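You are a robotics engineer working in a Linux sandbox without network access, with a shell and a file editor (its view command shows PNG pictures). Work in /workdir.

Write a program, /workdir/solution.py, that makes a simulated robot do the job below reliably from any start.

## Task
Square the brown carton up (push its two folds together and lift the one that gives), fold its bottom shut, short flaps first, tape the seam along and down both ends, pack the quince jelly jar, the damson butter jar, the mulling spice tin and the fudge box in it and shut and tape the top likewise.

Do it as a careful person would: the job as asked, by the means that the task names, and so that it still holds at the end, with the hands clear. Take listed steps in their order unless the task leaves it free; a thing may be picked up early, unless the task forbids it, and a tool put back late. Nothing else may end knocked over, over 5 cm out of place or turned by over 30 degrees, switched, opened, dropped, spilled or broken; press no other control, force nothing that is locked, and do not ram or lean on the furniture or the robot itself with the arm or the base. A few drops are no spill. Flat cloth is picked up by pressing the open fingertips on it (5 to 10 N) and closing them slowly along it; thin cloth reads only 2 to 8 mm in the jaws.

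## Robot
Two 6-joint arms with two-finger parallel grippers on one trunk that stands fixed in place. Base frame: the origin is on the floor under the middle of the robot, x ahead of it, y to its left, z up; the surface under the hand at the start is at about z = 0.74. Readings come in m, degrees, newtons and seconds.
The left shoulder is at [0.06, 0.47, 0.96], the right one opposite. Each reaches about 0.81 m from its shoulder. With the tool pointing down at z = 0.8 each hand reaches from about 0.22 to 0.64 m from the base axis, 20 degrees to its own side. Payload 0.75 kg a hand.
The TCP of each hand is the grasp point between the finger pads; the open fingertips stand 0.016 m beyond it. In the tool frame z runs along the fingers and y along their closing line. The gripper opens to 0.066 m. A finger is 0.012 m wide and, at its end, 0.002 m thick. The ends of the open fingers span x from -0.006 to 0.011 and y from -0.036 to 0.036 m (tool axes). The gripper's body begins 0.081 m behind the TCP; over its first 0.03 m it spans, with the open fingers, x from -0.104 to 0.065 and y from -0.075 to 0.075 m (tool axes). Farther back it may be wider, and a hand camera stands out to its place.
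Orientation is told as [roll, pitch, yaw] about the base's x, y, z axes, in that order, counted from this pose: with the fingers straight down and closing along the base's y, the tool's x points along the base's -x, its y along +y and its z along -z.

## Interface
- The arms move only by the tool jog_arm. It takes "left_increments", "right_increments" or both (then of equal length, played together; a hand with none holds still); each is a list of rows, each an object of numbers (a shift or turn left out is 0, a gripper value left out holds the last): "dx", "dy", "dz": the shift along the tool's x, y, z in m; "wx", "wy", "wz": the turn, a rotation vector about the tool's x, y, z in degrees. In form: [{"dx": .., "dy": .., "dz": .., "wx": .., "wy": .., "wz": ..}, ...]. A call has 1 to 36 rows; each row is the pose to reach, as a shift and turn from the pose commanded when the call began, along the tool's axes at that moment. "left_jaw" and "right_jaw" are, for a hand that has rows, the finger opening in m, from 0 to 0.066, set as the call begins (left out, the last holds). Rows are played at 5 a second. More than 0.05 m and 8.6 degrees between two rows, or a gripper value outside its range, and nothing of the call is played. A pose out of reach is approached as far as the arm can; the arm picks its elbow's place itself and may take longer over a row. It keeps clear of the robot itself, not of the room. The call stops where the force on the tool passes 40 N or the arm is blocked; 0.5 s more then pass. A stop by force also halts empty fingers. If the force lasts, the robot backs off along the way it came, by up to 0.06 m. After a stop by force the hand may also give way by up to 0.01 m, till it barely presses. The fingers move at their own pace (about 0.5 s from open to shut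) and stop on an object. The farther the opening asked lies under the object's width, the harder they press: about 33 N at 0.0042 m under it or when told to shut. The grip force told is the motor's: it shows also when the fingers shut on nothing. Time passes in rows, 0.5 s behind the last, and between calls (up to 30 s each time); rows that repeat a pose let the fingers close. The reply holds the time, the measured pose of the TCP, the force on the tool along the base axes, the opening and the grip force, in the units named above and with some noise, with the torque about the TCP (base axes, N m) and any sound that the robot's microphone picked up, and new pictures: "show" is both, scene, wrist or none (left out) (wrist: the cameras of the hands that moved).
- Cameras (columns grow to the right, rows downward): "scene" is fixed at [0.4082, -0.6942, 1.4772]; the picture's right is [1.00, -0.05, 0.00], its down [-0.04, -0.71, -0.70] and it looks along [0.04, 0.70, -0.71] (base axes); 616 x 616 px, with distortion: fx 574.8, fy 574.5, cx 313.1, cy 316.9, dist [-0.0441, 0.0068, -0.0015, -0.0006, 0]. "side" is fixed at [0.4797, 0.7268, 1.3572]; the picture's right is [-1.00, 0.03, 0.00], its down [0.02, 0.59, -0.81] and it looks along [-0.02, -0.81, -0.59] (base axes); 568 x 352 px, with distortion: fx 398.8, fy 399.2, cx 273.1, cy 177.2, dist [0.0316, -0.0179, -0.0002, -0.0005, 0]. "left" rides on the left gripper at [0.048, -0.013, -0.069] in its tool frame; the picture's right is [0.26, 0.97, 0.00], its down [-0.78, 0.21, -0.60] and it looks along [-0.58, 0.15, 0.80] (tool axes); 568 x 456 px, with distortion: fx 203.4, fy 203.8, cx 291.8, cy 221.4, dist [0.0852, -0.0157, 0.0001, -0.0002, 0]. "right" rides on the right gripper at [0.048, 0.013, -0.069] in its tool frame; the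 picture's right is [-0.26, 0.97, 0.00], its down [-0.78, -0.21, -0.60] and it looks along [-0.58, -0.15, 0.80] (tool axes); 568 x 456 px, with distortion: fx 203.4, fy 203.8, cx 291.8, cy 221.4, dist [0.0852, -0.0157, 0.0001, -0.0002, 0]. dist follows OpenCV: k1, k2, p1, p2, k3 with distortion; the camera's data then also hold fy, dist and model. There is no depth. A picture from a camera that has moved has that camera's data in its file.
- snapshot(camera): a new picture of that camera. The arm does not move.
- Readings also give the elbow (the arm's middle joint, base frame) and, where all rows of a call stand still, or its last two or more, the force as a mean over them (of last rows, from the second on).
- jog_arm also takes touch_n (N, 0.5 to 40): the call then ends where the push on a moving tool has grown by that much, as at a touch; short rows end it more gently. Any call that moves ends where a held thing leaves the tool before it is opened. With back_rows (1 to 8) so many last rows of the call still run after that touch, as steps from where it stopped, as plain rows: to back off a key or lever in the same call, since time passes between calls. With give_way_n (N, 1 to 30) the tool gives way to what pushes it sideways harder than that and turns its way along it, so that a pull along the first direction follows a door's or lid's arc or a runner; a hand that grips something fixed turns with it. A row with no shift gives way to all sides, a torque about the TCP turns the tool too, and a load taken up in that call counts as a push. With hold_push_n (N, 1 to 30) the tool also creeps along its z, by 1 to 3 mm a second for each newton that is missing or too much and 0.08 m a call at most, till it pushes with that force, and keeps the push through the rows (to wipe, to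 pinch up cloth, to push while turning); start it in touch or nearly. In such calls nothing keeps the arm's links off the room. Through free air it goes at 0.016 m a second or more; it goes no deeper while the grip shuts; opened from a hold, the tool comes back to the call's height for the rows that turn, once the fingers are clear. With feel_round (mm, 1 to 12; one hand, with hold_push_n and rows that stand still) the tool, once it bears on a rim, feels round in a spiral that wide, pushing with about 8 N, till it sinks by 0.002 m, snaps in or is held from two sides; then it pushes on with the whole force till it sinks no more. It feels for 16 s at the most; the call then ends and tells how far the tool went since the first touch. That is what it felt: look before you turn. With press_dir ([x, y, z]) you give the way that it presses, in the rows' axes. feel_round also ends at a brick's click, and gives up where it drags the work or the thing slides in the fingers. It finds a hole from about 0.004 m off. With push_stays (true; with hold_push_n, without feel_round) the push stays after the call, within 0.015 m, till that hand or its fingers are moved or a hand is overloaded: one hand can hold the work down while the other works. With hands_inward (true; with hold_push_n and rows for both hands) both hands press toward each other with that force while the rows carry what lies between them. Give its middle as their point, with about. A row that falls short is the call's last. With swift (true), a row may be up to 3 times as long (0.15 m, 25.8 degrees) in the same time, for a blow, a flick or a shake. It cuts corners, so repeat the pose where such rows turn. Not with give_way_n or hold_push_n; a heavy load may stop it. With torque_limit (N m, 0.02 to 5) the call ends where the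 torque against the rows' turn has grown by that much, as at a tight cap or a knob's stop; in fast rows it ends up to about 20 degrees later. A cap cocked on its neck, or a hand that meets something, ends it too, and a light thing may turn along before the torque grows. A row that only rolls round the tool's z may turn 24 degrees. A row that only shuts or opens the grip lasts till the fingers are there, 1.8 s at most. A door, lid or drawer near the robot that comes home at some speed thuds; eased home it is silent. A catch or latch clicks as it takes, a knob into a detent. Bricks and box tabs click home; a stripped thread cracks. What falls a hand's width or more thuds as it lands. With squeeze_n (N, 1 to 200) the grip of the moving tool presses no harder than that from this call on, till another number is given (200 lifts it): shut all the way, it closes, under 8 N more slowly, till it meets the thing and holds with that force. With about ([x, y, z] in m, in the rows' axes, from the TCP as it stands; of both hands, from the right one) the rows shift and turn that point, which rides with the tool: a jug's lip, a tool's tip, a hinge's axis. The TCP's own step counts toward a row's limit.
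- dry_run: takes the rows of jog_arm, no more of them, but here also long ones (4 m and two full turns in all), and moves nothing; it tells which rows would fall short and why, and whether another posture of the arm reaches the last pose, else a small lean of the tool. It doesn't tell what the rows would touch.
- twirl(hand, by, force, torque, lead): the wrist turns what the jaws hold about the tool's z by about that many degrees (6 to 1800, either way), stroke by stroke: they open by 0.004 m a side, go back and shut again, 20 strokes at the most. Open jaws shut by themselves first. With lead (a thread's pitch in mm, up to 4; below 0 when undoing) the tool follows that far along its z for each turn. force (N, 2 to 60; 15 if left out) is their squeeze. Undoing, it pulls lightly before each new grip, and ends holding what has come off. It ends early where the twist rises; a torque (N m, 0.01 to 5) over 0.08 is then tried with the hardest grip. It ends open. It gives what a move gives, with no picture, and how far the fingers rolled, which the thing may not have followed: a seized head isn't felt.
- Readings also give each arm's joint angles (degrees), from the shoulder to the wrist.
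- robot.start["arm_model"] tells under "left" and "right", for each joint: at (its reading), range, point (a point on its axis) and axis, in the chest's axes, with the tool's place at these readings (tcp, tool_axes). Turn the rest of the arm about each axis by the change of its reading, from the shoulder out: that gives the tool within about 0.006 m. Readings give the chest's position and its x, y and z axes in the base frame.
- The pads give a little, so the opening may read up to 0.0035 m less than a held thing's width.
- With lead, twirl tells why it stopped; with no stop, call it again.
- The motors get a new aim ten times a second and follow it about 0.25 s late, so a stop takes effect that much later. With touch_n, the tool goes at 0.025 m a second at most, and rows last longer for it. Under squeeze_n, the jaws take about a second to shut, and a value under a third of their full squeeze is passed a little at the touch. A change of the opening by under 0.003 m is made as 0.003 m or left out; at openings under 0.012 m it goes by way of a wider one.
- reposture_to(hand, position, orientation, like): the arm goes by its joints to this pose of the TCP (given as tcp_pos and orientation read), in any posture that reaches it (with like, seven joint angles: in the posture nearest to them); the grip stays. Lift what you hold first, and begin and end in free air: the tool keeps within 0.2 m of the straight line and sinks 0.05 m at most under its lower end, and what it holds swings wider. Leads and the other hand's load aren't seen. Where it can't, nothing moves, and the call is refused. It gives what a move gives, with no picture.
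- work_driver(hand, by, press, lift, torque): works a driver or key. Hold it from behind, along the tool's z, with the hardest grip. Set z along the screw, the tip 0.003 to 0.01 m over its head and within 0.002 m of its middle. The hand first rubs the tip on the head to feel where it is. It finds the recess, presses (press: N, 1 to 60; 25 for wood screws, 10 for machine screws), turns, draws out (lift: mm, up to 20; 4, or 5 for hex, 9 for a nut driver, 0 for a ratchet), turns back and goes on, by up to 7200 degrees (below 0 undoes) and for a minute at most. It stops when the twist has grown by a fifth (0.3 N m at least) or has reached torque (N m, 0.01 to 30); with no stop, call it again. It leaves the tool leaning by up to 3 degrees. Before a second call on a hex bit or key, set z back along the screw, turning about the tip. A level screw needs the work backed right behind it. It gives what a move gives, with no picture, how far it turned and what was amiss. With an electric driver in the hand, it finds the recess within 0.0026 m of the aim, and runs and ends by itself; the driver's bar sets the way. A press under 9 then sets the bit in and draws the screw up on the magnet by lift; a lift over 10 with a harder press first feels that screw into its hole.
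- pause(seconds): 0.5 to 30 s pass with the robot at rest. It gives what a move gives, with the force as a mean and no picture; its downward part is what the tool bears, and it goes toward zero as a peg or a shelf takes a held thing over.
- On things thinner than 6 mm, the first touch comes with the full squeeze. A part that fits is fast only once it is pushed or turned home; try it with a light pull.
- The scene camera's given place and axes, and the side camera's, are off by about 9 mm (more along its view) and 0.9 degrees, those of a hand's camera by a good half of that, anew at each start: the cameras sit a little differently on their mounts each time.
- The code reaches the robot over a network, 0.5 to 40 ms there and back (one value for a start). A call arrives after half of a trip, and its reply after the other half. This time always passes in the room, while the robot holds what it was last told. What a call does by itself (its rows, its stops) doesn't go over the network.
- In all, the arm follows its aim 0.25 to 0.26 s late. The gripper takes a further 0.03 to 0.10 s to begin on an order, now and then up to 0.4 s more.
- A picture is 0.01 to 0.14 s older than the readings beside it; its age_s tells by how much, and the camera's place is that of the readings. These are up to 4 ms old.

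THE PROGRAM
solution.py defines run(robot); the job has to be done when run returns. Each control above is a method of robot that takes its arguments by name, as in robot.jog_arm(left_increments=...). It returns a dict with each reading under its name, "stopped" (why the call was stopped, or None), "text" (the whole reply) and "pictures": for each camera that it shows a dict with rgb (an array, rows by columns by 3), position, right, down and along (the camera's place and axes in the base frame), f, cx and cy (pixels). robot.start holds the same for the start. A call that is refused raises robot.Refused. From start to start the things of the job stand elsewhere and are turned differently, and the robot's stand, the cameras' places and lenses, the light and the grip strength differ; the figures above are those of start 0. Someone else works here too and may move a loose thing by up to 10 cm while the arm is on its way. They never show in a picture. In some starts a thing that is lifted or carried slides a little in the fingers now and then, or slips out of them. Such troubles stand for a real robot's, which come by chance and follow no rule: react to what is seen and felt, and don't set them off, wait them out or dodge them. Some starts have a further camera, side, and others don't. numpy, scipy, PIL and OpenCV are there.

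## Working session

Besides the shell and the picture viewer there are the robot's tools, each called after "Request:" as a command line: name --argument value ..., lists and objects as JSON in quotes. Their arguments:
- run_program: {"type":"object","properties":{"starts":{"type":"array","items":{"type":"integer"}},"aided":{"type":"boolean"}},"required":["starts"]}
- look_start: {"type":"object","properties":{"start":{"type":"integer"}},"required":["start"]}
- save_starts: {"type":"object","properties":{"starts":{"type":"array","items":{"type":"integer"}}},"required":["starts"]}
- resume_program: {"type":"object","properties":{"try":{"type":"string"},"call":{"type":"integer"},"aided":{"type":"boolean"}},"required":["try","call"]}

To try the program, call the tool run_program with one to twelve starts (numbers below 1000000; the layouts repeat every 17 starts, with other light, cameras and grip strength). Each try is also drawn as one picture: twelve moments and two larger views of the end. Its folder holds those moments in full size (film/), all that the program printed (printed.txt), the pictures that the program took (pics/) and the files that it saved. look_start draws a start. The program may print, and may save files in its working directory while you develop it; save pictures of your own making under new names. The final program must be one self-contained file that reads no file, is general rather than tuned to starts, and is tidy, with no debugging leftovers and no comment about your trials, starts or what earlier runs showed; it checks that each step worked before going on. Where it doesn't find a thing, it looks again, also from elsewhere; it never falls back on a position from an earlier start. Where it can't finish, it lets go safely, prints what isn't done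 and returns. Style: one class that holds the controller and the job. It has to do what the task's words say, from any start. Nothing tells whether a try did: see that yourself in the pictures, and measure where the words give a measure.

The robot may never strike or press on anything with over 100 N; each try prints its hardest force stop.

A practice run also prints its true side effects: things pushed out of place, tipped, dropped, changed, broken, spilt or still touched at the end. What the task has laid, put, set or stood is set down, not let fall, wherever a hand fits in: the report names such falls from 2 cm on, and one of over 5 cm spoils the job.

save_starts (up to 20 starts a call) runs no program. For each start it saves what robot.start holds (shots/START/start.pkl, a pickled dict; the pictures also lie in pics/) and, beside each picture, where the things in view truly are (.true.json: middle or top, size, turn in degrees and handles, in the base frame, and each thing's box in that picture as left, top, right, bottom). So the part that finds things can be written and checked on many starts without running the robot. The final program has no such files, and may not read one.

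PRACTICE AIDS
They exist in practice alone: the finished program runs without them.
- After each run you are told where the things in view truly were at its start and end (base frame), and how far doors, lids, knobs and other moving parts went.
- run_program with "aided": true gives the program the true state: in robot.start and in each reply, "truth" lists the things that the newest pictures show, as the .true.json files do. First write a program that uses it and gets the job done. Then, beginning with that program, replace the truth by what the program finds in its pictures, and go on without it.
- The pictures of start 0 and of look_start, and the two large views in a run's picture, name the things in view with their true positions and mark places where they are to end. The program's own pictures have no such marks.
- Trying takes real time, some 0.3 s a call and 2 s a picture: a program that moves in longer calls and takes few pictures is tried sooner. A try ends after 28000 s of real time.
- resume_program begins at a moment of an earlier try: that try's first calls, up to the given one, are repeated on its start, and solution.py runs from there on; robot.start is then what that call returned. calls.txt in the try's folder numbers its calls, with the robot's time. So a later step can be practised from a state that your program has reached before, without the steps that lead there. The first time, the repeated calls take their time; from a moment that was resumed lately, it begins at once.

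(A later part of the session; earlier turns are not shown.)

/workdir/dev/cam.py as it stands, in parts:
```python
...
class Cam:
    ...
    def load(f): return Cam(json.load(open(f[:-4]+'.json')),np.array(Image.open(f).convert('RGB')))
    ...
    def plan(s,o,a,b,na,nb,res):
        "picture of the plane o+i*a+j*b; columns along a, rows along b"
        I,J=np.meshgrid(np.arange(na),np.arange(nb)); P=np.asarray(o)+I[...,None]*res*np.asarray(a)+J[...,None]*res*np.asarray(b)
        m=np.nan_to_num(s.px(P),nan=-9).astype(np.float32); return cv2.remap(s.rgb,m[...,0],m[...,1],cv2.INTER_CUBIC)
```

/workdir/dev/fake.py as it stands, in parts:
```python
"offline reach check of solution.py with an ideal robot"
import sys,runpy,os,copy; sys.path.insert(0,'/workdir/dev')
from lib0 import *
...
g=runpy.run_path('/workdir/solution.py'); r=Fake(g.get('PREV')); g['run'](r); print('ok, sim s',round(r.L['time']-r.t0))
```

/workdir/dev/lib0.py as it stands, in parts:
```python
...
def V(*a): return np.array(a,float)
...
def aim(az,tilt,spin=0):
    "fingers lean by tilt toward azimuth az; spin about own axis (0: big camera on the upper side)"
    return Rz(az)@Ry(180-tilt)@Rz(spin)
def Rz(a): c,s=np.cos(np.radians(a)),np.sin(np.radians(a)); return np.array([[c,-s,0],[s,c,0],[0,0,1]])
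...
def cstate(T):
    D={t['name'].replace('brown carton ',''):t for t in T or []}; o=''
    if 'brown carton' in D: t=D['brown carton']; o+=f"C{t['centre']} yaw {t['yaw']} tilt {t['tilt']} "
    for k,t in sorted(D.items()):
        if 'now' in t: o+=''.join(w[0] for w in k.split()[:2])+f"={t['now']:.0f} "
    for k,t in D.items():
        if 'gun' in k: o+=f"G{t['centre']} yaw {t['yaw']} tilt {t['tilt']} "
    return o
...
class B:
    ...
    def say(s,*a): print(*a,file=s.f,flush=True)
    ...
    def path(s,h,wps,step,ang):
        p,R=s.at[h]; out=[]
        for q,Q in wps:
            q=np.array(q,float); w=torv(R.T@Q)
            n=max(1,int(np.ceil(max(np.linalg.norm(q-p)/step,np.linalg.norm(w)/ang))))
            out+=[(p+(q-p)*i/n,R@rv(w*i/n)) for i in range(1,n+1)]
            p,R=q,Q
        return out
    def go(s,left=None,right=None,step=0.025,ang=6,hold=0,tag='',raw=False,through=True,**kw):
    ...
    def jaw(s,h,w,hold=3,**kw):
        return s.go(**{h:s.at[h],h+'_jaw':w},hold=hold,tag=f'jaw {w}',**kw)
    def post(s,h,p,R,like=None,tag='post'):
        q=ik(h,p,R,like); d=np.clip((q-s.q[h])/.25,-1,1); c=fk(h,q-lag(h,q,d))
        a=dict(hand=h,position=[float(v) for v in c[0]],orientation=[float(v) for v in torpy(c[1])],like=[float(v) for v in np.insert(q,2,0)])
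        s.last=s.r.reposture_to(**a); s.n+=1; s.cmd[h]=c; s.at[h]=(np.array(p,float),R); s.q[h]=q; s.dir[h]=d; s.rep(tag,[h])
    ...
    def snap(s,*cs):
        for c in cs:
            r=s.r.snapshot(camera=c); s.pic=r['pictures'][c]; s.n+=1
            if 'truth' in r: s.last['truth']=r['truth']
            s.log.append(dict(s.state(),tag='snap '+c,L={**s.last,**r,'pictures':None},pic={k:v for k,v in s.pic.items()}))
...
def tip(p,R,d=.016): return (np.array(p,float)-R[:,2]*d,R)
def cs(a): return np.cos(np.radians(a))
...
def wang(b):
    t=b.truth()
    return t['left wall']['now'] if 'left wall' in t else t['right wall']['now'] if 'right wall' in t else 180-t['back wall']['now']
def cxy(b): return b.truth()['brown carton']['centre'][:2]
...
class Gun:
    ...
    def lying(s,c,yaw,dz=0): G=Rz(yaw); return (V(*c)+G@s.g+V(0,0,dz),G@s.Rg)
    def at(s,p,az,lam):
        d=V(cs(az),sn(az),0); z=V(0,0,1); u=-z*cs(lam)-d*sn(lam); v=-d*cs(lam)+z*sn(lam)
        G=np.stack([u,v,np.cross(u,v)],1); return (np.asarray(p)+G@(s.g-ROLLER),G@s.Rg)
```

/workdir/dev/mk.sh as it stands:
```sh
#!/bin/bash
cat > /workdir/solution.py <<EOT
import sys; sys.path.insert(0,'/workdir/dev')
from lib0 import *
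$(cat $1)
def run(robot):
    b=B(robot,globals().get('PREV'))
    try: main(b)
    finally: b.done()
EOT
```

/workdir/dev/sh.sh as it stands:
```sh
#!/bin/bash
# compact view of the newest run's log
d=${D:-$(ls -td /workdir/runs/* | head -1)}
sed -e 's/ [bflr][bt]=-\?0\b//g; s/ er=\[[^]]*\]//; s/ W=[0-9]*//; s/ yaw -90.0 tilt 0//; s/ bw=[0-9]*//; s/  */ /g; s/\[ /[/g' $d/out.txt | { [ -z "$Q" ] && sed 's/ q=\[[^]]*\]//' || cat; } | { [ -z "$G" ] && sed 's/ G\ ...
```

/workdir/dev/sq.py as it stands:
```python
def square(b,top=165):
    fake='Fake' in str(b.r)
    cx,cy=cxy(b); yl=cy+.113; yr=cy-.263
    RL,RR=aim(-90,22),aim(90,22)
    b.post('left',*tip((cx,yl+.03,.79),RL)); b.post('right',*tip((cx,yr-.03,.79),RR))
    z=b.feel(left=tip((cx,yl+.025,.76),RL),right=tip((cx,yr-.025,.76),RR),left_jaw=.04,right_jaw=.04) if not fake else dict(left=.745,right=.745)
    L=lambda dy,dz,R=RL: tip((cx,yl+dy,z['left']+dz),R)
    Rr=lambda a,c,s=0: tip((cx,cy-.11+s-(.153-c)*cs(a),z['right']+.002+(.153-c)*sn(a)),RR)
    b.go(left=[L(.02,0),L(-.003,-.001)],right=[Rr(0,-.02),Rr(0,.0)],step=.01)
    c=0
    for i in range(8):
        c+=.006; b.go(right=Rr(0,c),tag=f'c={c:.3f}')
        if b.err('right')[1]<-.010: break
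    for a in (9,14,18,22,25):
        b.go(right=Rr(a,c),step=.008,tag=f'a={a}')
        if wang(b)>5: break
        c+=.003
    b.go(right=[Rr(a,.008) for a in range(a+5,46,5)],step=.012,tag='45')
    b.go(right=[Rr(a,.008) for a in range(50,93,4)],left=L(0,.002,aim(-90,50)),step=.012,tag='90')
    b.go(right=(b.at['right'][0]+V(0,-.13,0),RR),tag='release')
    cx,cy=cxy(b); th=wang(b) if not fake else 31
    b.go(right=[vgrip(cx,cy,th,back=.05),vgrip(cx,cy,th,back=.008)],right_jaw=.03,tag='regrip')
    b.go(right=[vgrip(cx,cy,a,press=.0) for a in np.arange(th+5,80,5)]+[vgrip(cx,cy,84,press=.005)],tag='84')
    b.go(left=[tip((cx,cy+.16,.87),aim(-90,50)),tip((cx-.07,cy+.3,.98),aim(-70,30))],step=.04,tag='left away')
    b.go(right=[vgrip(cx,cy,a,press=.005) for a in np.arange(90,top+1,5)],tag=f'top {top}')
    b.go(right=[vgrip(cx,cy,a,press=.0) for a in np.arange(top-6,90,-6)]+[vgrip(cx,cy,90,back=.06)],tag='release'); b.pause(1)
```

```bash
cd /workdir; ls runs/*/pics | grep -v json | head -120 | tr '\n' ' '; python3 dev/mont.py n=2 runs/016_start4/pics/002_right.png runs/016_start4/pics/004_right.png runs/016_start4/pics/007_right.png runs/016_start4/pics/022_left.png
```

```text
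runs/002_start0/pics: 000_left.png 000_right.png 000_scene.png 000_side.png 001_left.png 001_right.png 002_right.png 005_right.png  runs/003_start0/pics: 000_left.png 000_right.png 000_scene.png 000_side.png 002_left.png 004_right.png 006_right.png 012_right.png 013_right.png 014_right.png  runs/004_start0/pics: 000_left.png 000_right.png 000_scene.png 000_side.png  runs/005_start0/pics: 000_left.png 000_right.png 000_scene.png 000_side.png 004_left.png 004_right.png 008_left.png 009_right.png 012_left.png 012_right.png 012_scene.png 022_scene.png 023_side.png 024_right.png 031_scene.png  runs/006_start0/pics: 023_side.png 031_side.png 036_side.png 042_side.png  runs/007_start0/pics: 000_left.png 000_right.png 000_scene.png 000_side.png 011_scene.png 012_right.png  runs/008_start0/pics: 000_left.png 000_right.png 000_scene.png 000_side.png  runs/011_start4/pics: 000_left.png 000_right.png 000_scene.png 000_side.png  runs/012_start1/pics: 000_left.png 000_right.png 000_scene.png 000_side.png  runs/013_start1/pics: 000_left.png 000_right.png 000_scene.png 000_side.png  runs/014_start1/pics: 000_left.png 000_right.png 000_scene.png 000_side.png 026_side.png 029_side.png 038_side.png 041_side.png 050_side.png 054_side.png  runs/015_start1/pics: 030_side.png 050_side.png  runs/016_start4/pics: 000_left.png 000_right.png 000_scene.png 000_side.png 002_right.png 004_left.png 004_right.png 007_right.png 008_right.png 008_scene.png 009_left.png 011_left.png 015_left.png 018_left.png 020_left.png 022_left.png 025_left.png 027_left.png 030_left.png 032_left.png 4
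```

View /tmp/m.png

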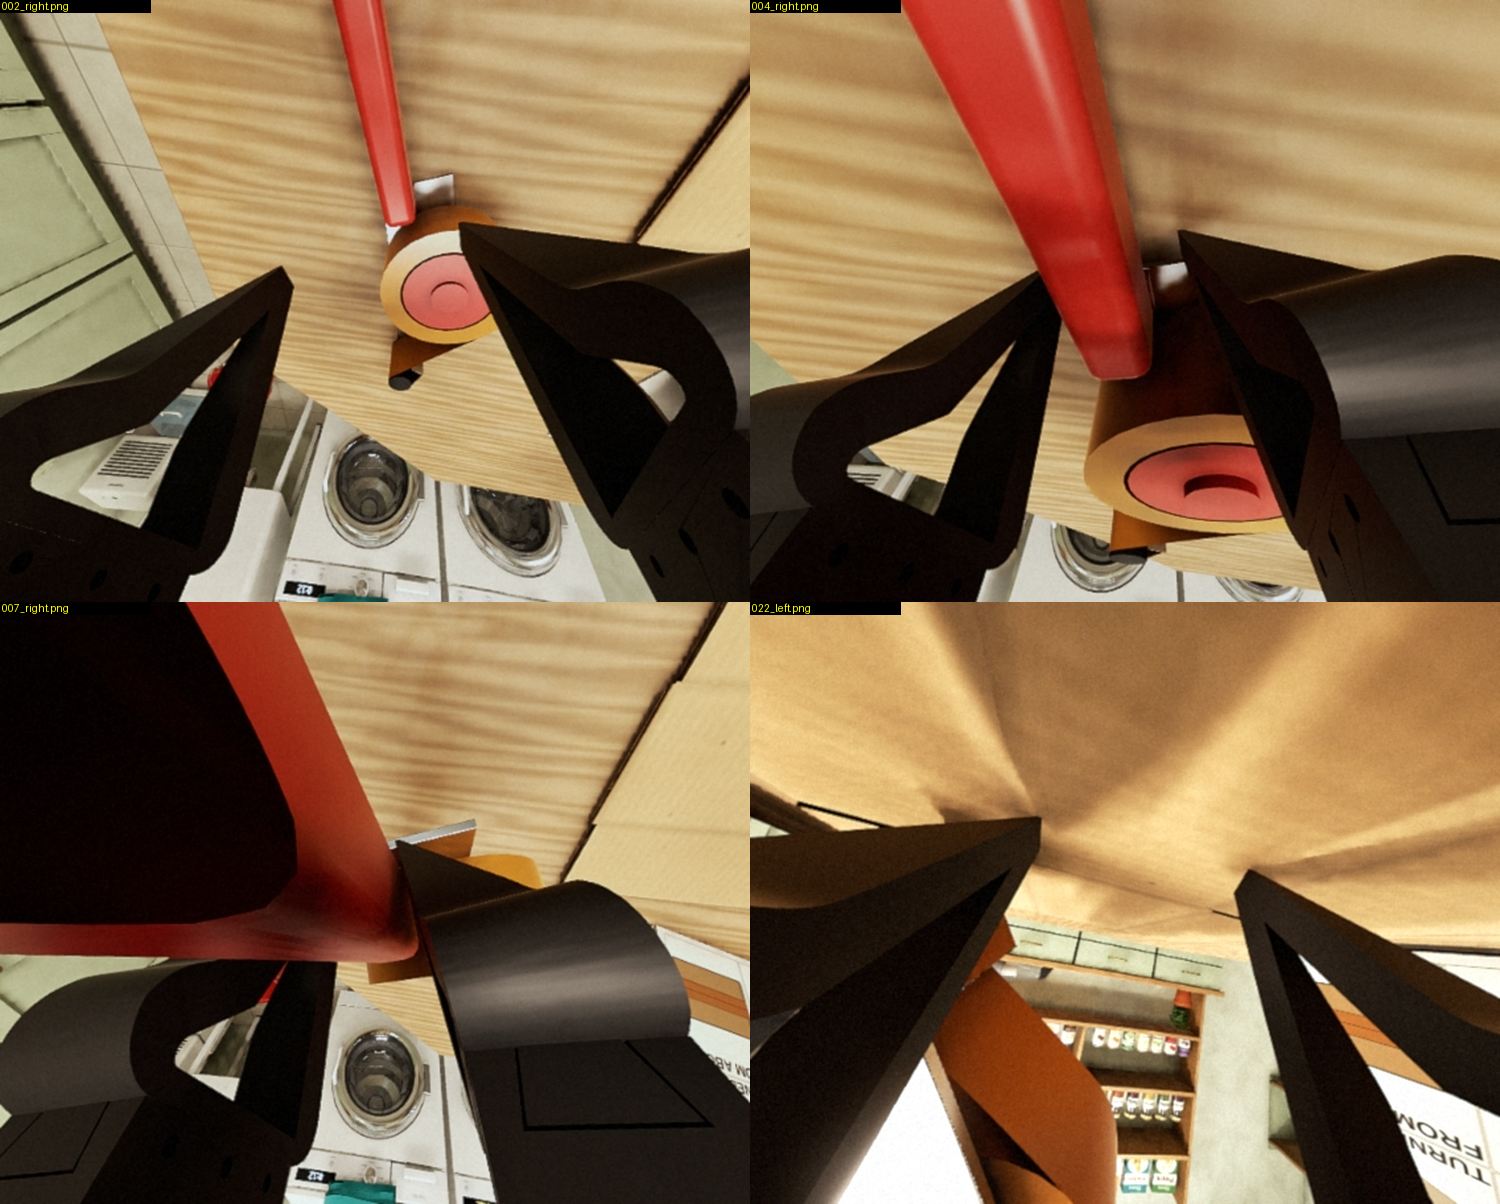

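```bash
cd /workdir; cat > dev/an3.py <<'EOF'
import sys; sys.path.insert(0,'/workdir/dev')
from cam import *
res=.0035; ims=[]
for k in range(17):
    c=Cam.load(f'shots/{k}/pics/000_scene.png')
    im=c.plan((.9,.55,.74),(0,-1,0),(-1,0,0),int(1.3/res),int(.75/res),res).copy()
    P=lambda x,y:(int((.55-y)/res),int((.9-x)/res))
    for x in (.3,.4,.5,.6,.7): cv2.line(im,P(x,.55),P(x,-.75),(0,0,255) if x in(.3,.6) else (120,120,255),1)
    for y in (-.6,-.4,-.2,0,.2,.4): cv2.line(im,P(.9,y),P(.15,y),(0,255,0) if y==0 else (120,200,120),1)
    cv2.putText(im,str(k),(3,15),0,.6,(255,255,0),2); ims.append(im)
ims+=[ims[0]*0]*3
Image.fromarray(np.vstack([np.hstack(ims[i:i+4]) for i in range(0,20,4)])).save('/tmp/m.png')
for k in range(17):
    T={}
    for cam in ('scene','side','left','right'):
        try: T.update({t['name']:t for t in json.load(open(f'shots/{k}/pics/000_{cam}.true.json'))['things']})
        except FileNotFoundError: pass
    print(k,[(n[:6],t['centre'][:2],t.get('yaw')) for n,t in T.items() if not n.startswith('brown carton ') and n[:4] not in('quin','dams','mull')])
EOF
python3 dev/an3.py
```

```text
0 [('brown ', [0.47, -0.14], -90.0), ('fudge ', [0.514, 0.228], -89.0)]
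1 [('brown ', [0.42, -0.14], -90.0), ('fudge ', [0.359, 0.22], -87.0), ('preser', [0.409, 0.265], -90.0)]
2 [('brown ', [0.47, -0.19], -90.0), ('fudge ', [0.463, 0.284], 151.0), ('preser', [0.475, 0.218], 148.0)]
3 [('brown ', [0.37, -0.19], -90.0), ('fudge ', [0.492, 0.248], 79.0), ('preser', [0.432, 0.216], 76.0), ('carton', [0.688, -0.175], -90.0)]
4 [('brown ', [0.37, -0.04], -90.0), ('fudge ', [0.354, 0.26], -82.0), ('preser', [0.4, 0.309], -85.0), ('carton', [0.696, -0.008], -107.0)]
5 [('brown ', [0.42, -0.14], -90.0), ('fudge ', [0.421, 0.22], -99.0), ('preser', [0.48, 0.254], -102.0)]
6 [('brown ', [0.37, -0.14], -90.0), ('fudge ', [0.262, 0.285], -176.0)]
7 [('brown ', [0.47, -0.09], -90.0), ('fudge ', [0.452, 0.29], -104.0), ('preser', [0.512, 0.319], -107.0)]
8 [('brown ', [0.42, -0.14], -90.0), ('fudge ', [0.412, 0.156], -88.0)]
9 [('brown ', [0.37, -0.19], -90.0), ('fudge ', [0.422, 0.242], 96.0), ('preser', [0.375, 0.194], 93.0)]
10 [('brown ', [0.37, -0.24], -90.0), ('fudge ', [0.289, 0.157], -118.0), ('preser', [0.355, 0.17], -121.0)]
11 [('brown ', [0.42, -0.04], -90.0), ('fudge ', [0.351, 0.418], 173.0), ('preser', [0.386, 0.361], 170.0)]
12 [('brown ', [0.37, -0.19], -90.0), ('fudge ', [0.434, 0.25], 104.0), ('preser', [0.394, 0.196], 101.0), ('carton', [0.695, -0.234], -98.0)]
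13 [('brown ', [0.37, -0.24], -90.0), ('fudge ', [0.401, 0.106], -92.0), ('preser', [0.454, 0.146], -95.0), ('carton', [0.636, -0.181], -89.0)]
14 [('brown ', [0.47, -0.14], -90.0), ('fudge ', [0.502, 0.293], 91.0), ('preser', [0.45, 0.249], 88.0)]
15 [('brown ', [0.37, -0.09], -90.0), ('fudge ', [0.55, 0.351], 88.0), ('preser', [0.496, 0.311], 85.0)]
16 [('brown ', [0.37, -0.19], -90.0), ('fudge ', [0.35, 0.085], -87.0), ('preser', [0.4, 0.13], -90.0)]
```

View /tmp/m.png

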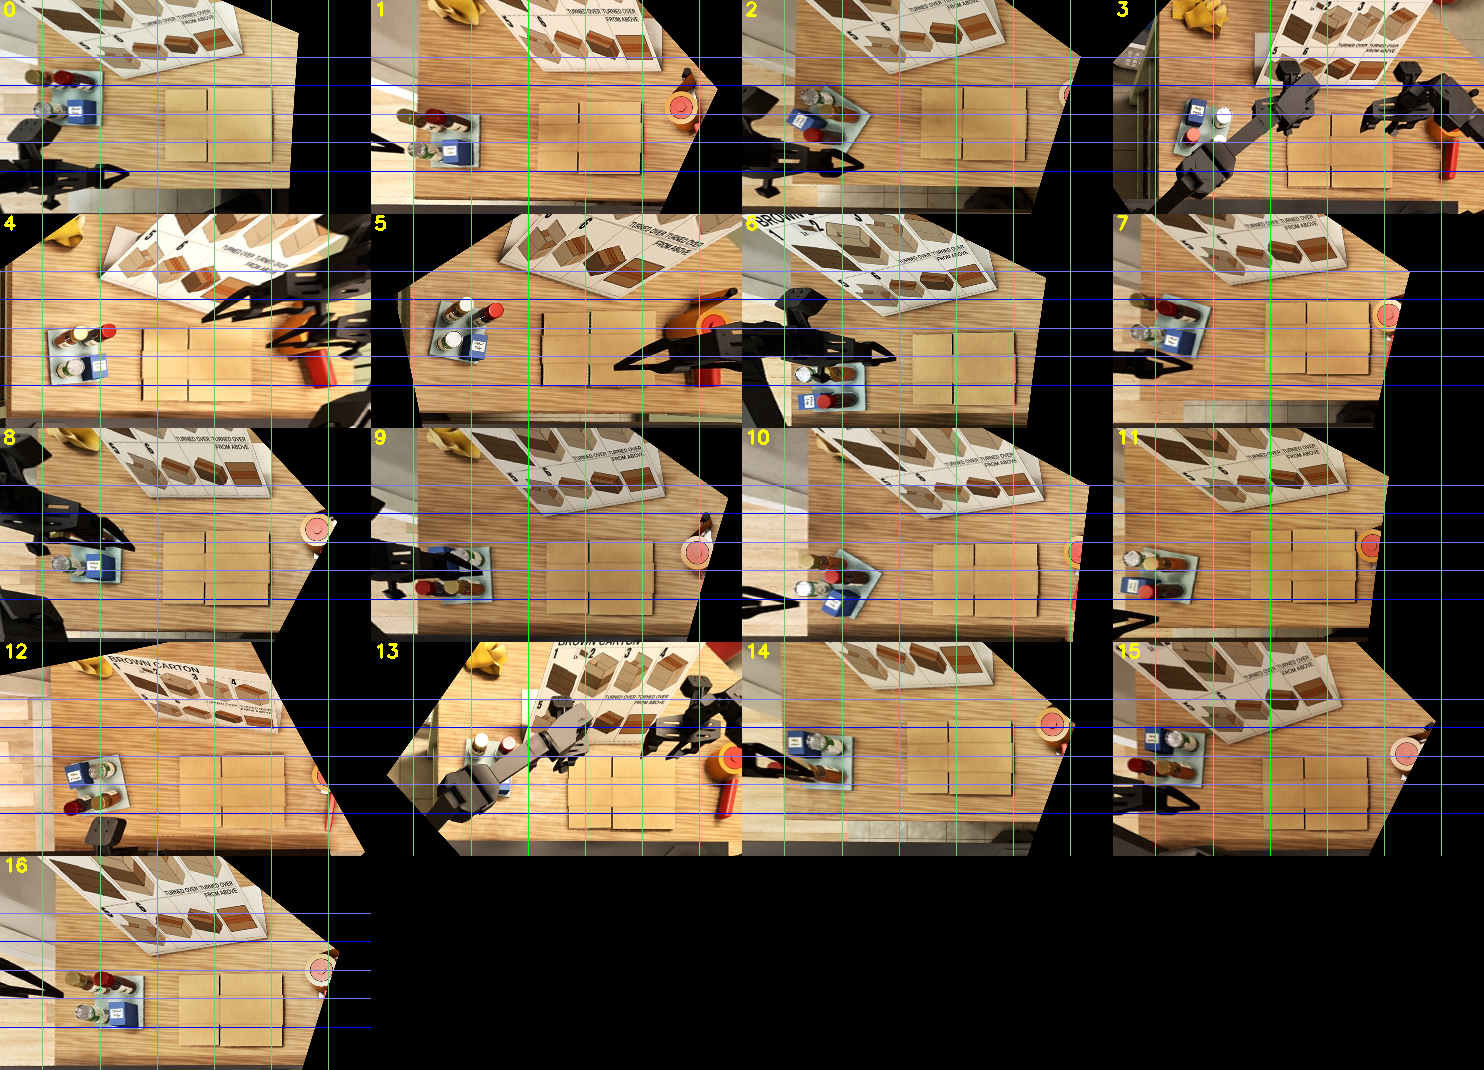

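```bash
cd /workdir; sed -i 's/vgrip(cx,cy,84,press=.005)/vgrip(cx,cy,88,press=.009)/; s/vgrip(cx,cy,a,press=.005) for a in np.arange(90,top+1,5)/vgrip(cx,cy,a,press=.009) for a in np.arange(92,top+1,5)/' dev/sq.py
cat dev/sq.py > dev/e14.py; cat >> dev/e14.py <<'EOF'
def mainA(b):
    square(b,167)
    cx,cy=cxy(b); th=wang(b); y=cy-.15*cs(th)*('Fake' not in str(b.r)); z=.8935
    R=aim(0,90,-90); x=cx-.045
    b.go(right=[tip((cx-.05,cy-.2,1.0),aim(45,50,0)),tip((x-.1,y,.96),aim(0,62,-90)),tip((x-.1,y,z),aim(0,62,-90))],right_jaw=.05,step=.035,ang=7,tag='before')
    b.snap('right')
    b.go(right=[tip((x-.05,y,z),aim(0,72,-90)),tip((x-.02,y,z),aim(0,82,-90)),tip((x,y,z),R)],step=.015,tag='in'); b.jaw('right',0.,hold=2); b.snap('side')
    b.go(right=tip((x,y,z+.09),R),tag='up')
    D=aim(0,0,-90)
    b.go(right=tip((.45,-.13,z+.1),D),tag='pitch'); b.snap('side')
    D=Rz(-90)@D
    b.go(right=tip((.39,-.19,z+.08),D),tag='yaw'); b.snap('scene')
    b.go(right=tip((.39,-.19,.74+.126+.045),D),step=.012,tag='down')
    b.jaw('right',.03); b.go(right=tip((.39,-.19,1.03),D),tag='out'); b.snap('scene','side','right')
    for t in b.last.get('truth',[]):
        if 'carton' in t['name']: b.say(t)
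def mainB(b):
    cx,cy=cxy(b); g=Gun(gu=-.04,gz=-.006,lean=37); c,yaw=(.427,-.459,.769),17
    b.post('right',*g.lying(c,yaw,.1))
    b.go(right=[g.lying(c,yaw,.06),g.lying(c,yaw)],right_jaw=.045,step=.015,show='wrist')
    b.jaw('right',0.)
    b.go(right=g.lying(c,yaw,.15),tag='lift',show='wrist')
    b.post('left',V(.30,-.04,.85),aim(-50,55))
    x=.41; z=.7525+.012; P=lambda y,dz,l: g.at((x,y,z+dz),90,l)
    b.go(right=[g.at((.48,-.36,.92),90,40),P(-.26,.05,20)],tag='carry'); b.snap('left')
    for dz in (.015,.005,-.003,-.01): b.go(right=P(-.26,dz,20),tag=f'down {dz}')
    b.snap('left')
    b.go(right=P(-.22,-.008,20),step=.006,tag='roll'); b.snap('left')
    b.go(right=P(-.17,-.008,20),step=.006,tag='roll'); b.snap('left')
    b.go(right=P(-.15,.025,20),step=.006,tag='lift'); b.snap('left')
    b.go(right=P(-.13,.05,20),step=.006,tag='lift'); b.snap('left')
    b.go(right=P(-.13,.05,-30),step=.012,tag='tilt'); b.snap('left')
    b.go(right=P(-.13,.07,-60),step=.012,tag='tilt'); b.snap('left')
    b.go(right=P(-.11,.07,-80),step=.012,tag='tilt'); b.snap('left')
    b.go(right=P(-.15,.05,-20),step=.012,tag='slack'); b.snap('left')
    b.go(right=P(-.15,.2,0),step=.012,tag='pull'); b.snap('left','scene')
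def main(b): (mainA if cxy(b)[0]>.4 else mainB)(b)
EOF
bash dev/mk.sh dev/e14.py; python3 dev/fake.py 1; python3 dev/fake.py 4
```

```text
ok, sim s 64
ok, sim s 43
```

Request:
run_program --starts '[1,4]' --aided true

```text
start 1: the program ran to its end; ended at 60 s after 37 calls; force stops 2, the hardest at 40 N; side effects: none; picture: runs/018_start1/film.png
truly, at the start (base frame, m): brown carton middle [0.42, -0.14, 0.742], turned -90.0 degrees; quince jelly jar middle [0.458, 0.311, 0.784], turned -84.0 degrees; brown carton inside top [0.375, -0.14, 0.818], turned -90.0 degrees; damson butter jar middle [0.459, 0.221, 0.784], turned -84.0 degrees; mulling spice tin middle [0.358, 0.31, 0.773], turned -98.0 degrees; fudge box middle [0.359, 0.22, 0.766], turned -87.0 degrees; brown carton left bottom flap middle [0.335, -0.105, 0.748], turned to 0.0 degrees (shut 90.0, open 0.0); brown carton front bottom flap middle [0.331, -0.14, 0.742], turned to 0.0 degrees (shut 90.0, open 0.0); preserves board middle [0.409, 0.265, 0.744], turned -90.0 degrees; brown carton left wall middle [0.42, -0.105, 0.748], turned to 2.0 degrees (shut 90.0, open 0.0); brown carton back bottom flap middle [0.331, -0.29, 0.751], turned to 0.0 degrees (shut 90.0, open 0.0); brown carton right bottom flap middle [0.335, -0.325, 0.744], turned to -0.0 degrees (shut 90.0, open 0.0); brown carton back wall middle [0.42, -0.29, 0.751], turned to 178.0 degrees (shut 90.0, open 0.0); brown carton left top flap middle [0.505, -0.105, 0.748], turned to 0.0 degrees (shut 90.0, open 0.0); brown carton front top flap middle [0.509, -0.14, 0.742], turned to 0.0 degrees (shut 90.0, open 0.0); brown carton right wall middle [0.42, -0.325, 0.744], turned to 2.0 degrees (shut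 90.0, open 0.0)
truly, at the end (base frame, m): brown carton middle [0.444, -0.119, 0.742], turned -92.0 degrees; quince jelly jar middle [0.458, 0.311, 0.784], turned -84.0 degrees; brown carton inside top [0.399, -0.118, 0.818], turned -92.0 degrees; damson butter jar middle [0.459, 0.221, 0.784], turned -84.0 degrees; mulling spice tin middle [0.358, 0.31, 0.773], turned -98.0 degrees; fudge box middle [0.359, 0.22, 0.766], turned -87.0 degrees; brown carton back bottom flap middle [0.354, -0.149, 0.892], turned to 0.0 degrees (shut 90.0, open 0.0); brown carton back wall middle [0.443, -0.152, 0.892], turned to 102.7 degrees (shut 90.0, open 0.0); brown carton back top flap middle [0.531, -0.154, 0.892], turned to 0.0 degrees (shut 90.0, open 0.0); brown carton right bottom flap middle [0.355, -0.245, 0.816], turned to -0.0 degrees (shut 90.0, open 0.0); brown carton right wall middle [0.44, -0.247, 0.816], turned to 77.3 degrees (shut 90.0, open 0.0); brown carton left bottom flap middle [0.362, -0.021, 0.817], turned to 0.5 degrees (shut 90.0, open 0.0); preserves board middle [0.409, 0.265, 0.744], turned -90.0 degrees; brown carton left wall middle [0.447, -0.024, 0.817], turned to 77.3 degrees (shut 90.0, open 0.0); brown carton right top flap middle [0.525, -0.25, 0.816], turned to -0.0 degrees (shut 90.0, open 0.0); brown carton left top flap middle [0.531, -0.026, 0.817], turned to 0.0 degrees (shut 90.0, open 0.0)
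truly, parts that move: brown carton left bottom flap turns from 90 (shut) to 0 (open) degrees: 0 at the start, 0 to 0.5 on the way, 0.5 at the end; brown carton front bottom flap turns from 90 (shut) to 0 (open) degrees: 0 at the start, 0 to 0.4 on the way, 0.4 at the end; brown carton left wall turns from 90 (shut) to 0 (open) degrees: 2 at the start, 2 to 135 on the way, 77.3 at the end; brown carton back bottom flap turns from 90 (shut) to 0 (open) degrees: 0 at the start, 0 to 0 on the way, 0 at the end; brown carton right bottom flap turns from 90 (shut) to 0 (open) degrees: -0 at the start, -0 to -0 on the way, -0 at the end; brown carton back wall turns from 90 (shut) to 0 (open) degrees: 178 at the start, 45 to 178 on the way, 102.7 at the end; brown carton left top flap turns from 90 (shut) to 0 (open) degrees: 0 at the start, 0 to 0 on the way, 0 at the end; brown carton front top flap turns from 90 (shut) to 0 (open) degrees: 0 at the start, 0 to 0.1 on the way, 0.1 at the end

start 4: the program ran to its end; ended at 38 s after 31 calls; force stops 1, the hardest at 46 N; side effects: none; picture: runs/018_start4/film.png
truly, at the start (base frame, m): brown carton middle [0.37, -0.04, 0.742], turned -90.0 degrees; quince jelly jar middle [0.446, 0.358, 0.784], turned -79.0 degrees; brown carton inside top [0.325, -0.04, 0.818], turned -90.0 degrees; damson butter jar middle [0.453, 0.268, 0.784], turned -79.0 degrees; mulling spice tin middle [0.347, 0.35, 0.773], turned -93.0 degrees; fudge box middle [0.354, 0.26, 0.766], turned -82.0 degrees; brown carton left wall middle [0.37, -0.005, 0.748], turned to 2.0 degrees (shut 90.0, open 0.0); brown carton left bottom flap middle [0.285, -0.005, 0.748], turned to 0.0 degrees (shut 90.0, open 0.0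); brown carton front bottom flap middle [0.281, -0.04, 0.742], turned to 0.0 degrees (shut 90.0, open 0.0); brown carton left top flap middle [0.455, -0.005, 0.748], turned to 0.0 degrees (shut 90.0, open 0.0); brown carton front top flap middle [0.459, -0.04, 0.742], turned to 0.0 degrees (shut 90.0, open 0.0); brown carton back wall middle [0.37, -0.19, 0.751], turned to 178.0 degrees (shut 90.0, open 0.0); brown carton back bottom flap middle [0.281, -0.19, 0.751], turned to 0.0 degrees (shut 90.0, open 0.0); brown carton back top flap middle [0.459, -0.19, 0.751], turned to 0.0 degrees (shut 90.0, open 0.0); preserves board middle [0.4, 0.309, 0.744], turned -85.0 degrees; carton leaflet middle [0.696, -0.008, 0.873], turned -107.0 degrees
truly, at the end (base frame, m): brown carton middle [0.37, -0.04, 0.742], turned -90.0 degrees; quince jelly jar middle [0.446, 0.358, 0.784], turned -79.0 degrees; brown carton inside top [0.325, -0.04, 0.818], turned -90.0 degrees; damson butter jar middle [0.453, 0.268, 0.784], turned -79.0 degrees; mulling spice tin middle [0.347, 0.35, 0.773], turned -93.0 degrees; fudge box middle [0.354, 0.26, 0.766], turned -82.0 degrees; brown carton left bottom flap middle [0.285, -0.005, 0.748], turned to 0.0 degrees (shut 90.0, open 0.0); brown carton front bottom flap middle [0.281, -0.04, 0.742], turned to 0.0 degrees (shut 90.0, open 0.0); brown carton left wall middle [0.37, -0.005, 0.748], turned to 2.0 degrees (shut 90.0, open 0.0); brown carton back bottom flap middle [0.281, -0.19, 0.751], turned to 0.0 degrees (shut 90.0, open 0.0); brown carton left top flap middle [0.455, -0.005, 0.748], turned to 0.0 degrees (shut 90.0, open 0.0); brown carton back wall middle [0.37, -0.19, 0.751], turned to 178.0 degrees (shut 90.0, open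 0.0); brown carton front top flap middle [0.459, -0.04, 0.742], turned to 0.0 degrees (shut 90.0, open 0.0); brown carton right wall middle [0.37, -0.225, 0.744], turned to 2.0 degrees (shut 90.0, open 0.0); brown carton back top flap middle [0.459, -0.19, 0.751], turned to 0.0 degrees (shut 90.0, open 0.0); brown carton right top flap middle [0.455, -0.225, 0.744], turned to -0.0 degrees (shut 90.0, open 0.0)
truly, parts that move: brown carton left wall turns from 90 (shut) to 0 (open) degrees: 2 at the start, 2 to 2 on the way, 2 at the end; brown carton left bottom flap turns from 90 (shut) to 0 (open) degrees: 0 at the start, 0 to 0 on the way, 0 at the end; brown carton front bottom flap turns from 90 (shut) to 0 (open) degrees: 0 at the start, 0 to 0 on the way, 0 at the end; brown carton left top flap turns from 90 (shut) to 0 (open) degrees: 0 at the start, 0 to 0 on the way, 0 at the end; brown carton front top flap turns from 90 (shut) to 0 (open) degrees: 0 at the start, 0 to 0 on the way, 0 at the end; brown carton back wall turns from 90 (shut) to 0 (open) degrees: 178 at the start, 178 to 178 on the way, 178 at the end; brown carton back bottom flap turns from 90 (shut) to 0 (open) degrees: 0 at the start, 0 to 0 on the way, 0 at the end; brown carton back top flap turns from 90 (shut) to 0 (open) degrees: 0 at the start, 0 to 0 on the way, 0 at the end
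```

```bash
cd /workdir; ls runs | tail -3
```

```text
017_start1
018_start1
018_start4
```

```bash
cd /workdir; D=runs/018_start1 bash dev/sh.sh | tail -n +14 | cut -c1-230 | head -24; echo; D=runs/018_start4 G=1 bash dev/sh.sh | sed 's/C\[[^G]*//'
```

```text
[12] a=14 t=13.7 C[0.42, -0.133, 0.742] yaw -91.0 tilt 0 lw=12 rw=12  | r p=[0.42 -0.398 0.792] e=[1 -14 -3] F=[5 -12 -6] w=0.0401 g=0
[13] 45 t=16.6 C[0.42, -0.134, 0.745] yaw -91.0 tilt 1 lw=39 rw=39  | r p=[0.421 -0.366 0.863] e=[1 -6 -1] F=[-1 -5 -8] w=0.0401 g=0
[14] 90 t=19.5 C[0.419, -0.14, 0.746] yaw -90.0 tilt 2 lw=93 rw=93  | l p=[0.425 -0.011 0.757] e=[5 4 0] F=[2 0 3] w=0.0401 g=1 | r p=[0.422 -0.258 0.911] e=[2 -2 3] F=[-10 -7 4] w=0.0398 g=0
[15] release t=21.4 C[0.419, -0.146, 0.742] yaw -89.0 tilt 0 lw=32 rw=32  | r p=[0.42 -0.387 0.907] e=[0 -1 -1] F=[10 0 -4] w=0.0401 g=0
[16] regrip t=25.6 C[0.419, -0.146, 0.742] yaw -89.0 tilt 0 lw=32 rw=32  | r p=[0.421 -0.371 0.832] e=[2 -1 1] F=[3 -1 5] w=0.03 g=0
[17] 84 t=28.4 C[0.422, -0.14, 0.742] yaw -89.0 tilt 0 lw=86 rw=86  | r p=[0.422 -0.265 0.9 ] e=[3 0 12] F=[-7 -6 6] w=0.0295 g=12
[18] left away t=30.7 C[0.423, -0.14, 0.742] yaw -89.0 tilt 0 lw=86 rw=86  | l p=[0.347 0.161 0.991] e=[1 0 -3] F=[12 -9 0] w=0.0401 g=0
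[19] top 167 t=34.2 stopped in row 15 (right hand): the force on the tool passed its limit at 40 N (the readings are from after the stop); the commanded pose is now the measured one C[0.438, -0.12, 0.742] lw=135 rw=135  | r p=[0.4
[20] release t=35.9 stopped in row 5 (right hand): the force on the tool passed its limit at 40 N (the readings are from after the stop); the commanded pose is now the measured one C[0.44, -0.117, 0.742] lw=135 rw=135  | r p=[0.43
[21] pause t=37.4 C[0.44, -0.117, 0.742] lw=135 rw=135  | > stops so far: 2, the hardest at 40 N
[22] before t=42.5 C[0.438, -0.118, 0.742] lw=87 rw=87  | r p=[0.284 -0.009 0.912] e=[3 3 11] F=[0 4 5] w=0.0494 g=0 | > stops so far: 2, the hardest at 40 N
[24] in t=44.6 C[0.444, -0.119, 0.742] yaw -92.0 tilt 0 lw=77  | r p=[0.382 -0.009 0.906] e=[3 2 12] F=[-4 -14 6] w=0.0494 g=0 | > stops so far: 2, the hardest at 40 N
[25] jaw 0.0 t=45.9 C[0.444, -0.119, 0.742] yaw -92.0 tilt 0 lw=77  | r p=[0.383 -0.009 0.907] e=[4 3 13] F=[-4 -12 5] w=0.0 g=26 | > stops so far: 2, the hardest at 40 N
[27] up t=47.2 C[0.444, -0.119, 0.742] yaw -92.0 tilt 0 lw=77 rw=77  | r p=[0.381 -0.012 0.992] e=[2 -1 9] F=[2 9 -6] w=0.0 g=26 | > stops so far: 2, the hardest at 40 N
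[28] pitch t=50.8 C[0.444, -0.119, 0.742] yaw -92.0 tilt 0 lw=77 rw=77  | r p=[0.45 -0.13 1.022] e=[0 0 13] F=[-19 -16 -9] w=0.0 g=26 | > stops so far: 2, the hardest at 40 N
[30] yaw t=54.3 C[0.444, -0.119, 0.742] yaw -92.0 tilt 0 lw=77 rw=77  | r p=[0.391 -0.189 0.998] e=[1 1 8] F=[13 12 5] w=0.0 g=26 | > stops so far: 2, the hardest at 40 N
[32] down t=56.0 C[0.444, -0.119, 0.742] yaw -92.0 tilt 0 lw=77 rw=77  | r p=[0.393 -0.189 0.938] e=[3 1 11] F=[2 2 5] w=0.0 g=25 | > stops so far: 2, the hardest at 40 N
[33] jaw 0.03 t=58.4 C[0.444, -0.119, 0.742] yaw -92.0 tilt 0 lw=77 rw=77  | r p=[0.393 -0.189 0.938] e=[3 1 10] F=[-3 -3 -2] w=0.03 g=0 | > stops so far: 2, the hardest at 40 N
[34] out t=59.9 C[0.444, -0.119, 0.742] yaw -92.0 tilt 0 lw=77 rw=77  | r p=[0.39 -0.192 1.053] e=[0 -2 7] F=[0 -1 -7] w=0.03 g=0 | > stops so far: 2, the hardest at 40 N |{'name': 'brown carton', 'centre': [0.444, -0.119, 0.742],


[1] post t=2.8 G[0.427, -0.459, 0.769] yaw 17.0 tilt 0  | r p=[0.395 -0.486 0.862] e=[2 1 -1] F=[14 -4 -4] w=0.066 g=0
[2] t=4.7 stopped in row 7 (right hand): the force on the tool passed its limit at 46 N (the readings are from after the stop); the commanded pose is now the measured one G[0.446, -0.457, 0.769] yaw 17.0 tilt 0  | r p=[0.41 -0.4
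[3] jaw 0.0 t=6.0 G[0.445, -0.452, 0.769] yaw 14.0 tilt 0  | r p=[0.41 -0.489 0.807] e=[0 -1 1] F=[4 -1 -1] w=0.0 g=19 | > stops so far: 1, the hardest at 46 N
[4] lift t=7.7 G[0.445, -0.452, 0.769] yaw 14.0 tilt 0  | r p=[0.389 -0.487 0.915] e=[-5 0 2] F=[0 1 -9] w=0.0 g=19 | > stops so far: 1, the hardest at 46 N
[5] post t=10.7 G[0.445, -0.452, 0.769] yaw 14.0 tilt 0  | l p=[0.3 -0.041 0.852] e=[0 -1 2] F=[0 0 4] w=0.066 g=0 | > stops so far: 1, the hardest at 46 N
[6] carry t=13.7 G[0.445, -0.452, 0.769] yaw 14.0 tilt 0  | r p=[0.423 -0.409 0.973] e=[7 -179 -24] F=[0 -6 -4] w=0.0 g=19 | > right hand out of reach, approached as far as the arm can: row 11 (row 11: the arm can't take that po
[8] down 0.015 t=14.7 G[0.445, -0.452, 0.769] yaw 14.0 tilt 0  | r p=[0.455 -0.437 0.975] e=[39 -207 14] F=[-12 2 0] w=0.0 g=19 | > stops so far: 1, the hardest at 46 N
[9] down 0.005 t=15.6 G[0.445, -0.452, 0.769] yaw 14.0 tilt 0  | r p=[0.462 -0.444 0.974] e=[46 -214 22] F=[-11 3 -1] w=0.0 g=19 | > stops so far: 1, the hardest at 46 N
[10] down -0.003 t=16.3 G[0.445, -0.452, 0.769] yaw 14.0 tilt 0  | r p=[0.468 -0.449 0.972] e=[52 -219 29] F=[-12 2 1] w=0.0 g=19 | > stops so far: 1, the hardest at 46 N
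[11] down -0.01 t=17.0 G[0.445, -0.452, 0.769] yaw 14.0 tilt 0  | r p=[0.473 -0.454 0.971] e=[57 -225 35] F=[-12 3 -1] w=0.0 g=19 | > stops so far: 1, the hardest at 46 N
[13] roll t=18.9 G[0.445, -0.452, 0.769] yaw 14.0 tilt 0  | r p=[0.45 -0.47 0.947] e=[34 -280 9] F=[6 0 4] w=0.0 g=19 | > stops so far: 1, the hardest at 46 N
[15] roll t=21.3 G[0.445, -0.452, 0.769] yaw 14.0 tilt 0  | r p=[0.421 -0.494 0.918] e=[5 -355 -21] F=[3 1 7] w=0.0 g=19 | > stops so far: 1, the hardest at 46 N
[17] lift t=23.2 G[0.445, -0.452, 0.769] yaw 14.0 tilt 0  | r p=[0.383 -0.482 0.901] e=[-33 -362 -71] F=[11 -5 -5] w=0.0 g=19 | > stops so far: 1, the hardest at 46 N
[19] lift t=24.9 G[0.445, -0.452, 0.769] yaw 14.0 tilt 0  | r p=[0.356 -0.476 0.892] e=[-60 -376 -105] F=[11 -3 -6] w=0.0 g=19 | > stops so far: 1, the hardest at 46 N
[21] tilt t=28.3 G[0.445, -0.452, 0.769] yaw 14.0 tilt 0  | r p=[0.466 -0.428 0.992] e=[50 -178 37] F=[-13 -3 -4] w=0.0 g=19 | > stops so far: 1, the hardest at 46 N
[23] tilt t=30.3 
[25] tilt t=31.0 
[27] slack t=34.1 G[0.445, -0.452, 0.769] yaw 14.0 tilt 0  | r p=[0.404 -0.409 0.961] e=[-12 -166 -13] F=[13 4 2] w=0.0 g=19 | > stops so far: 1, the hardest at 46 N
[29] pull t=37.7 
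```

View /workdir/runs/018_start4/film.png

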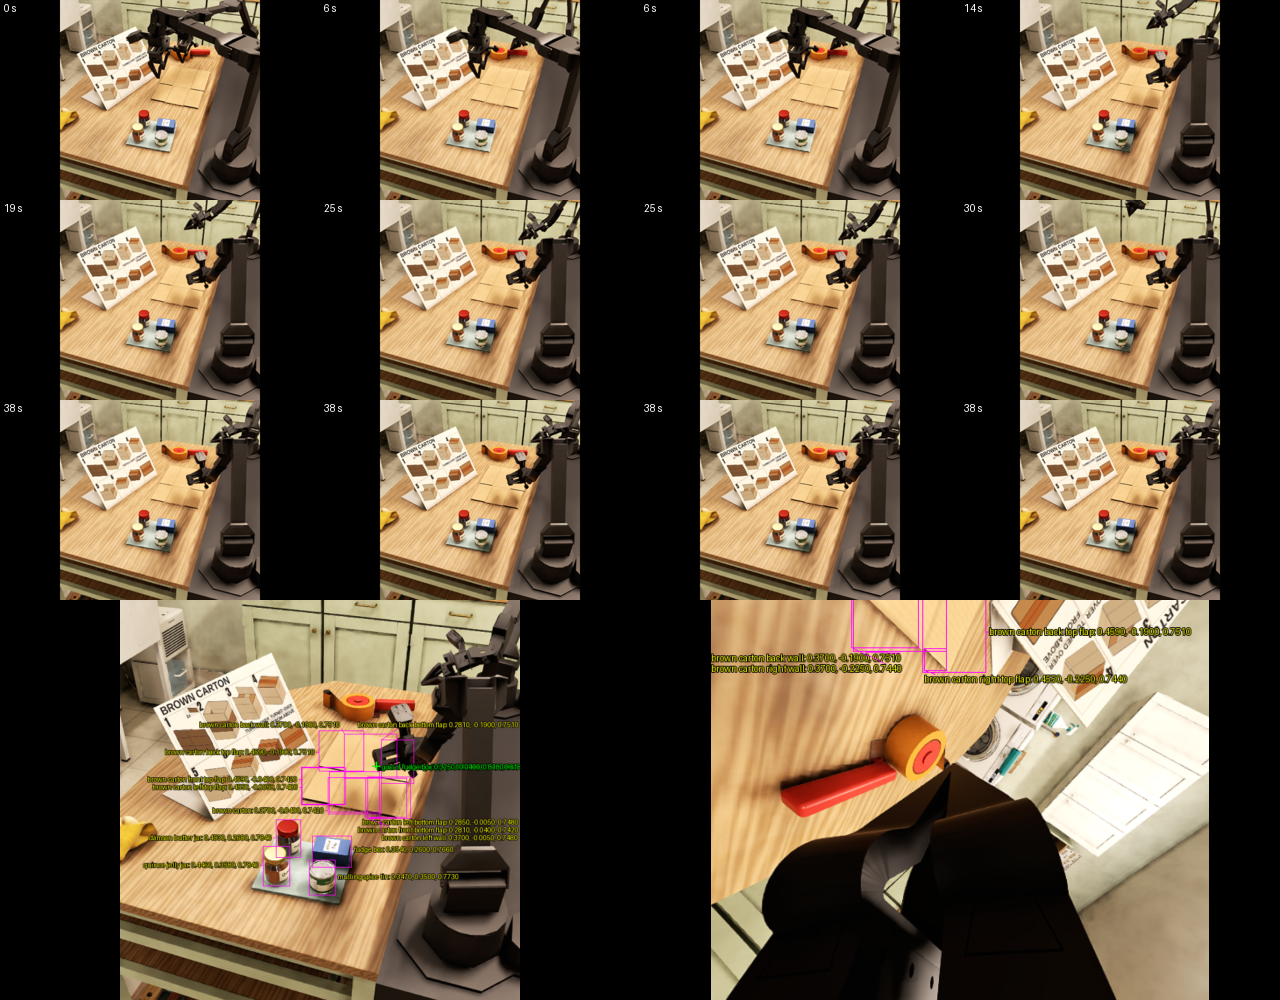

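```bash
cd /workdir; grep -A4 -E '^\[(2|6)\]' runs/018_start4/out.txt | cut -c1-420; grep -A2 -E '^\[(17|19|20|21)\]' runs/018_start1/out.txt | cut -c1-330; python3 dev/mont.py n=2 w=700 runs/018_start4/pics/002_right.png $(ls runs/018_start1/film/*.png | sed -n '7p;8p;9p'); ls runs/018_start1/film
```

```text
[2]  t=4.7 W=14 stopped in row 7 (right hand): the force on the tool passed its limit at 46 N (the readings are from after the stop); the commanded pose is now the measured one C[0.37, -0.04, 0.742] yaw -90.0 tilt 0 bb=0 bt=0 bw=178 ft=0 lw=2 rt=-0 rw=2 G[0.446, -0.457, 0.769] yaw 17.0 tilt 0 
   r p=[ 0.41  -0.488  0.806] e=[16 -2 43] er=[-1.  -4.5  1.3] F=[10 -2 -6] w=0.0451 g=0 q=[ -13   13  147  131   25 -160]
   > stops so far: 1, the hardest at 46 N
   > stopped in row 7 (right hand): the force on the tool passed its limit at 46 N (the readings are from after the stop); the commanded pose is now the measured one
[3] jaw 0.0 t=6.0 W=18  C[0.37, -0.04, 0.742] yaw -90.0 tilt 0 bb=0 bt=0 bw=178 ft=0 lw=2 rt=-0 rw=2 G[0.445, -0.452, 0.769] yaw 14.0 tilt 0 
--
[6] carry t=13.7 W=40  C[0.37, -0.04, 0.742] yaw -90.0 tilt 0 bb=0 bt=0 bw=178 fb=0 ft=0 lb=0 lt=0 lw=2 rw=2 G[0.445, -0.452, 0.769] yaw 14.0 tilt 0 
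   r p=[ 0.423 -0.409  0.973] e=[   7 -179  -24] er=[-89.7   3.   79.2] F=[ 0 -6 -4] w=0.0 g=19 q=[  8 -18 145 120   2 -70]
   > right hand out of reach, approached as far as the arm can: row 11 (row 11: the arm can't take that pose from this posture; short by 0.011 m and 5.0 degrees)
   > stops so far: 1, the hardest at 46 N
[8] down 0.015 t=14.7 W=45  C[0.37, -0.04, 0.742] yaw -90.0 tilt 0 bb=0 bt=0 bw=178 fb=0 ft=0 lb=0 lt=0 lw=2 rw=2 G[0.445, -0.452, 0.769] yaw 14.0 tilt 0 
[17] 84 t=28.4 W=104  C[0.422, -0.14, 0.742] yaw -89.0 tilt 0 bb=0 bt=0 bw=94 ft=0 lb=0 lt=0 lw=86 rb=-0 rt=-0 rw=86 
   r p=[ 0.422 -0.265  0.9  ] e=[ 3  0 12] er=[ 1.  -1.  -0.4] F=[-7 -6  6] w=0.0295 g=12 q=[  9  15 116  59  57 -29]
[18] left away t=30.7 W=114  C[0.423, -0.14, 0.742] yaw -89.0 tilt 0 bb=0 bt=0 bw=94 fb=0 ft=0 lb=0 lw=86 rb=-0 rt=-0 rw=86 
--
[19] top 167 t=34.2 W=129 stopped in row 15 (right hand): the force on the tool passed its limit at 40 N (the readings are from after the stop); the commanded pose is now the measured one C[0.438, -0.12, 0.742] yaw -90.0 tilt 0 bb=0 bt=0 bw=45 fb=0 ft=0 lb=0 lw=135 rb=-0 rt=-0 rw=135 
   r p=[ 0.434 -0.133  0.864] e=[16 17 75] er=[ 3.7 -3.9 -1.1] F=[4 4 0] w=0.03 g=2 q=[36 27 94 21 45 24]
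   > stops so far: 1, the hardest at 40 N
--
[20] release t=35.9 W=136 stopped in row 5 (right hand): the force on the tool passed its limit at 40 N (the readings are from after the stop); the commanded pose is now the measured one C[0.44, -0.117, 0.742] yaw -90.0 tilt 0 bb=0 bt=0 bw=45 fb=0 ft=0 lb=0 lw=135 rb=-0 rt=-0 rw=135 
   r p=[ 0.436 -0.129  0.864] e=[ 17 174 -76] er=[-23.2  -4.   -2. ] F=[4 4 3] w=0.0298 g=0 q=[36 27 93 21 45 24]
   > stops so far: 2, the hardest at 40 N
--
[21] pause t=37.4 W=144  C[0.44, -0.117, 0.742] yaw -90.0 tilt 0 bb=0 bt=0 bw=45 fb=0 ft=0 lb=0 lw=135 rb=-0 rt=-0 rw=135 
   > stops so far: 2, the hardest at 40 N
[22] before t=42.5 W=161  C[0.438, -0.118, 0.742] yaw -90.0 tilt 0 bb=0 bt=0 bw=93 fb=0 lb=0 lt=0 lw=87 rb=-0 rw=87 
4
00_0s.png
01_5s.png
02_10s.png
03_17s.png
04_26s.png
05_31s.png
06_42s.png
07_51s.png
08_54s.png
09_60s.png
10_60s.png
11_60s.png
```

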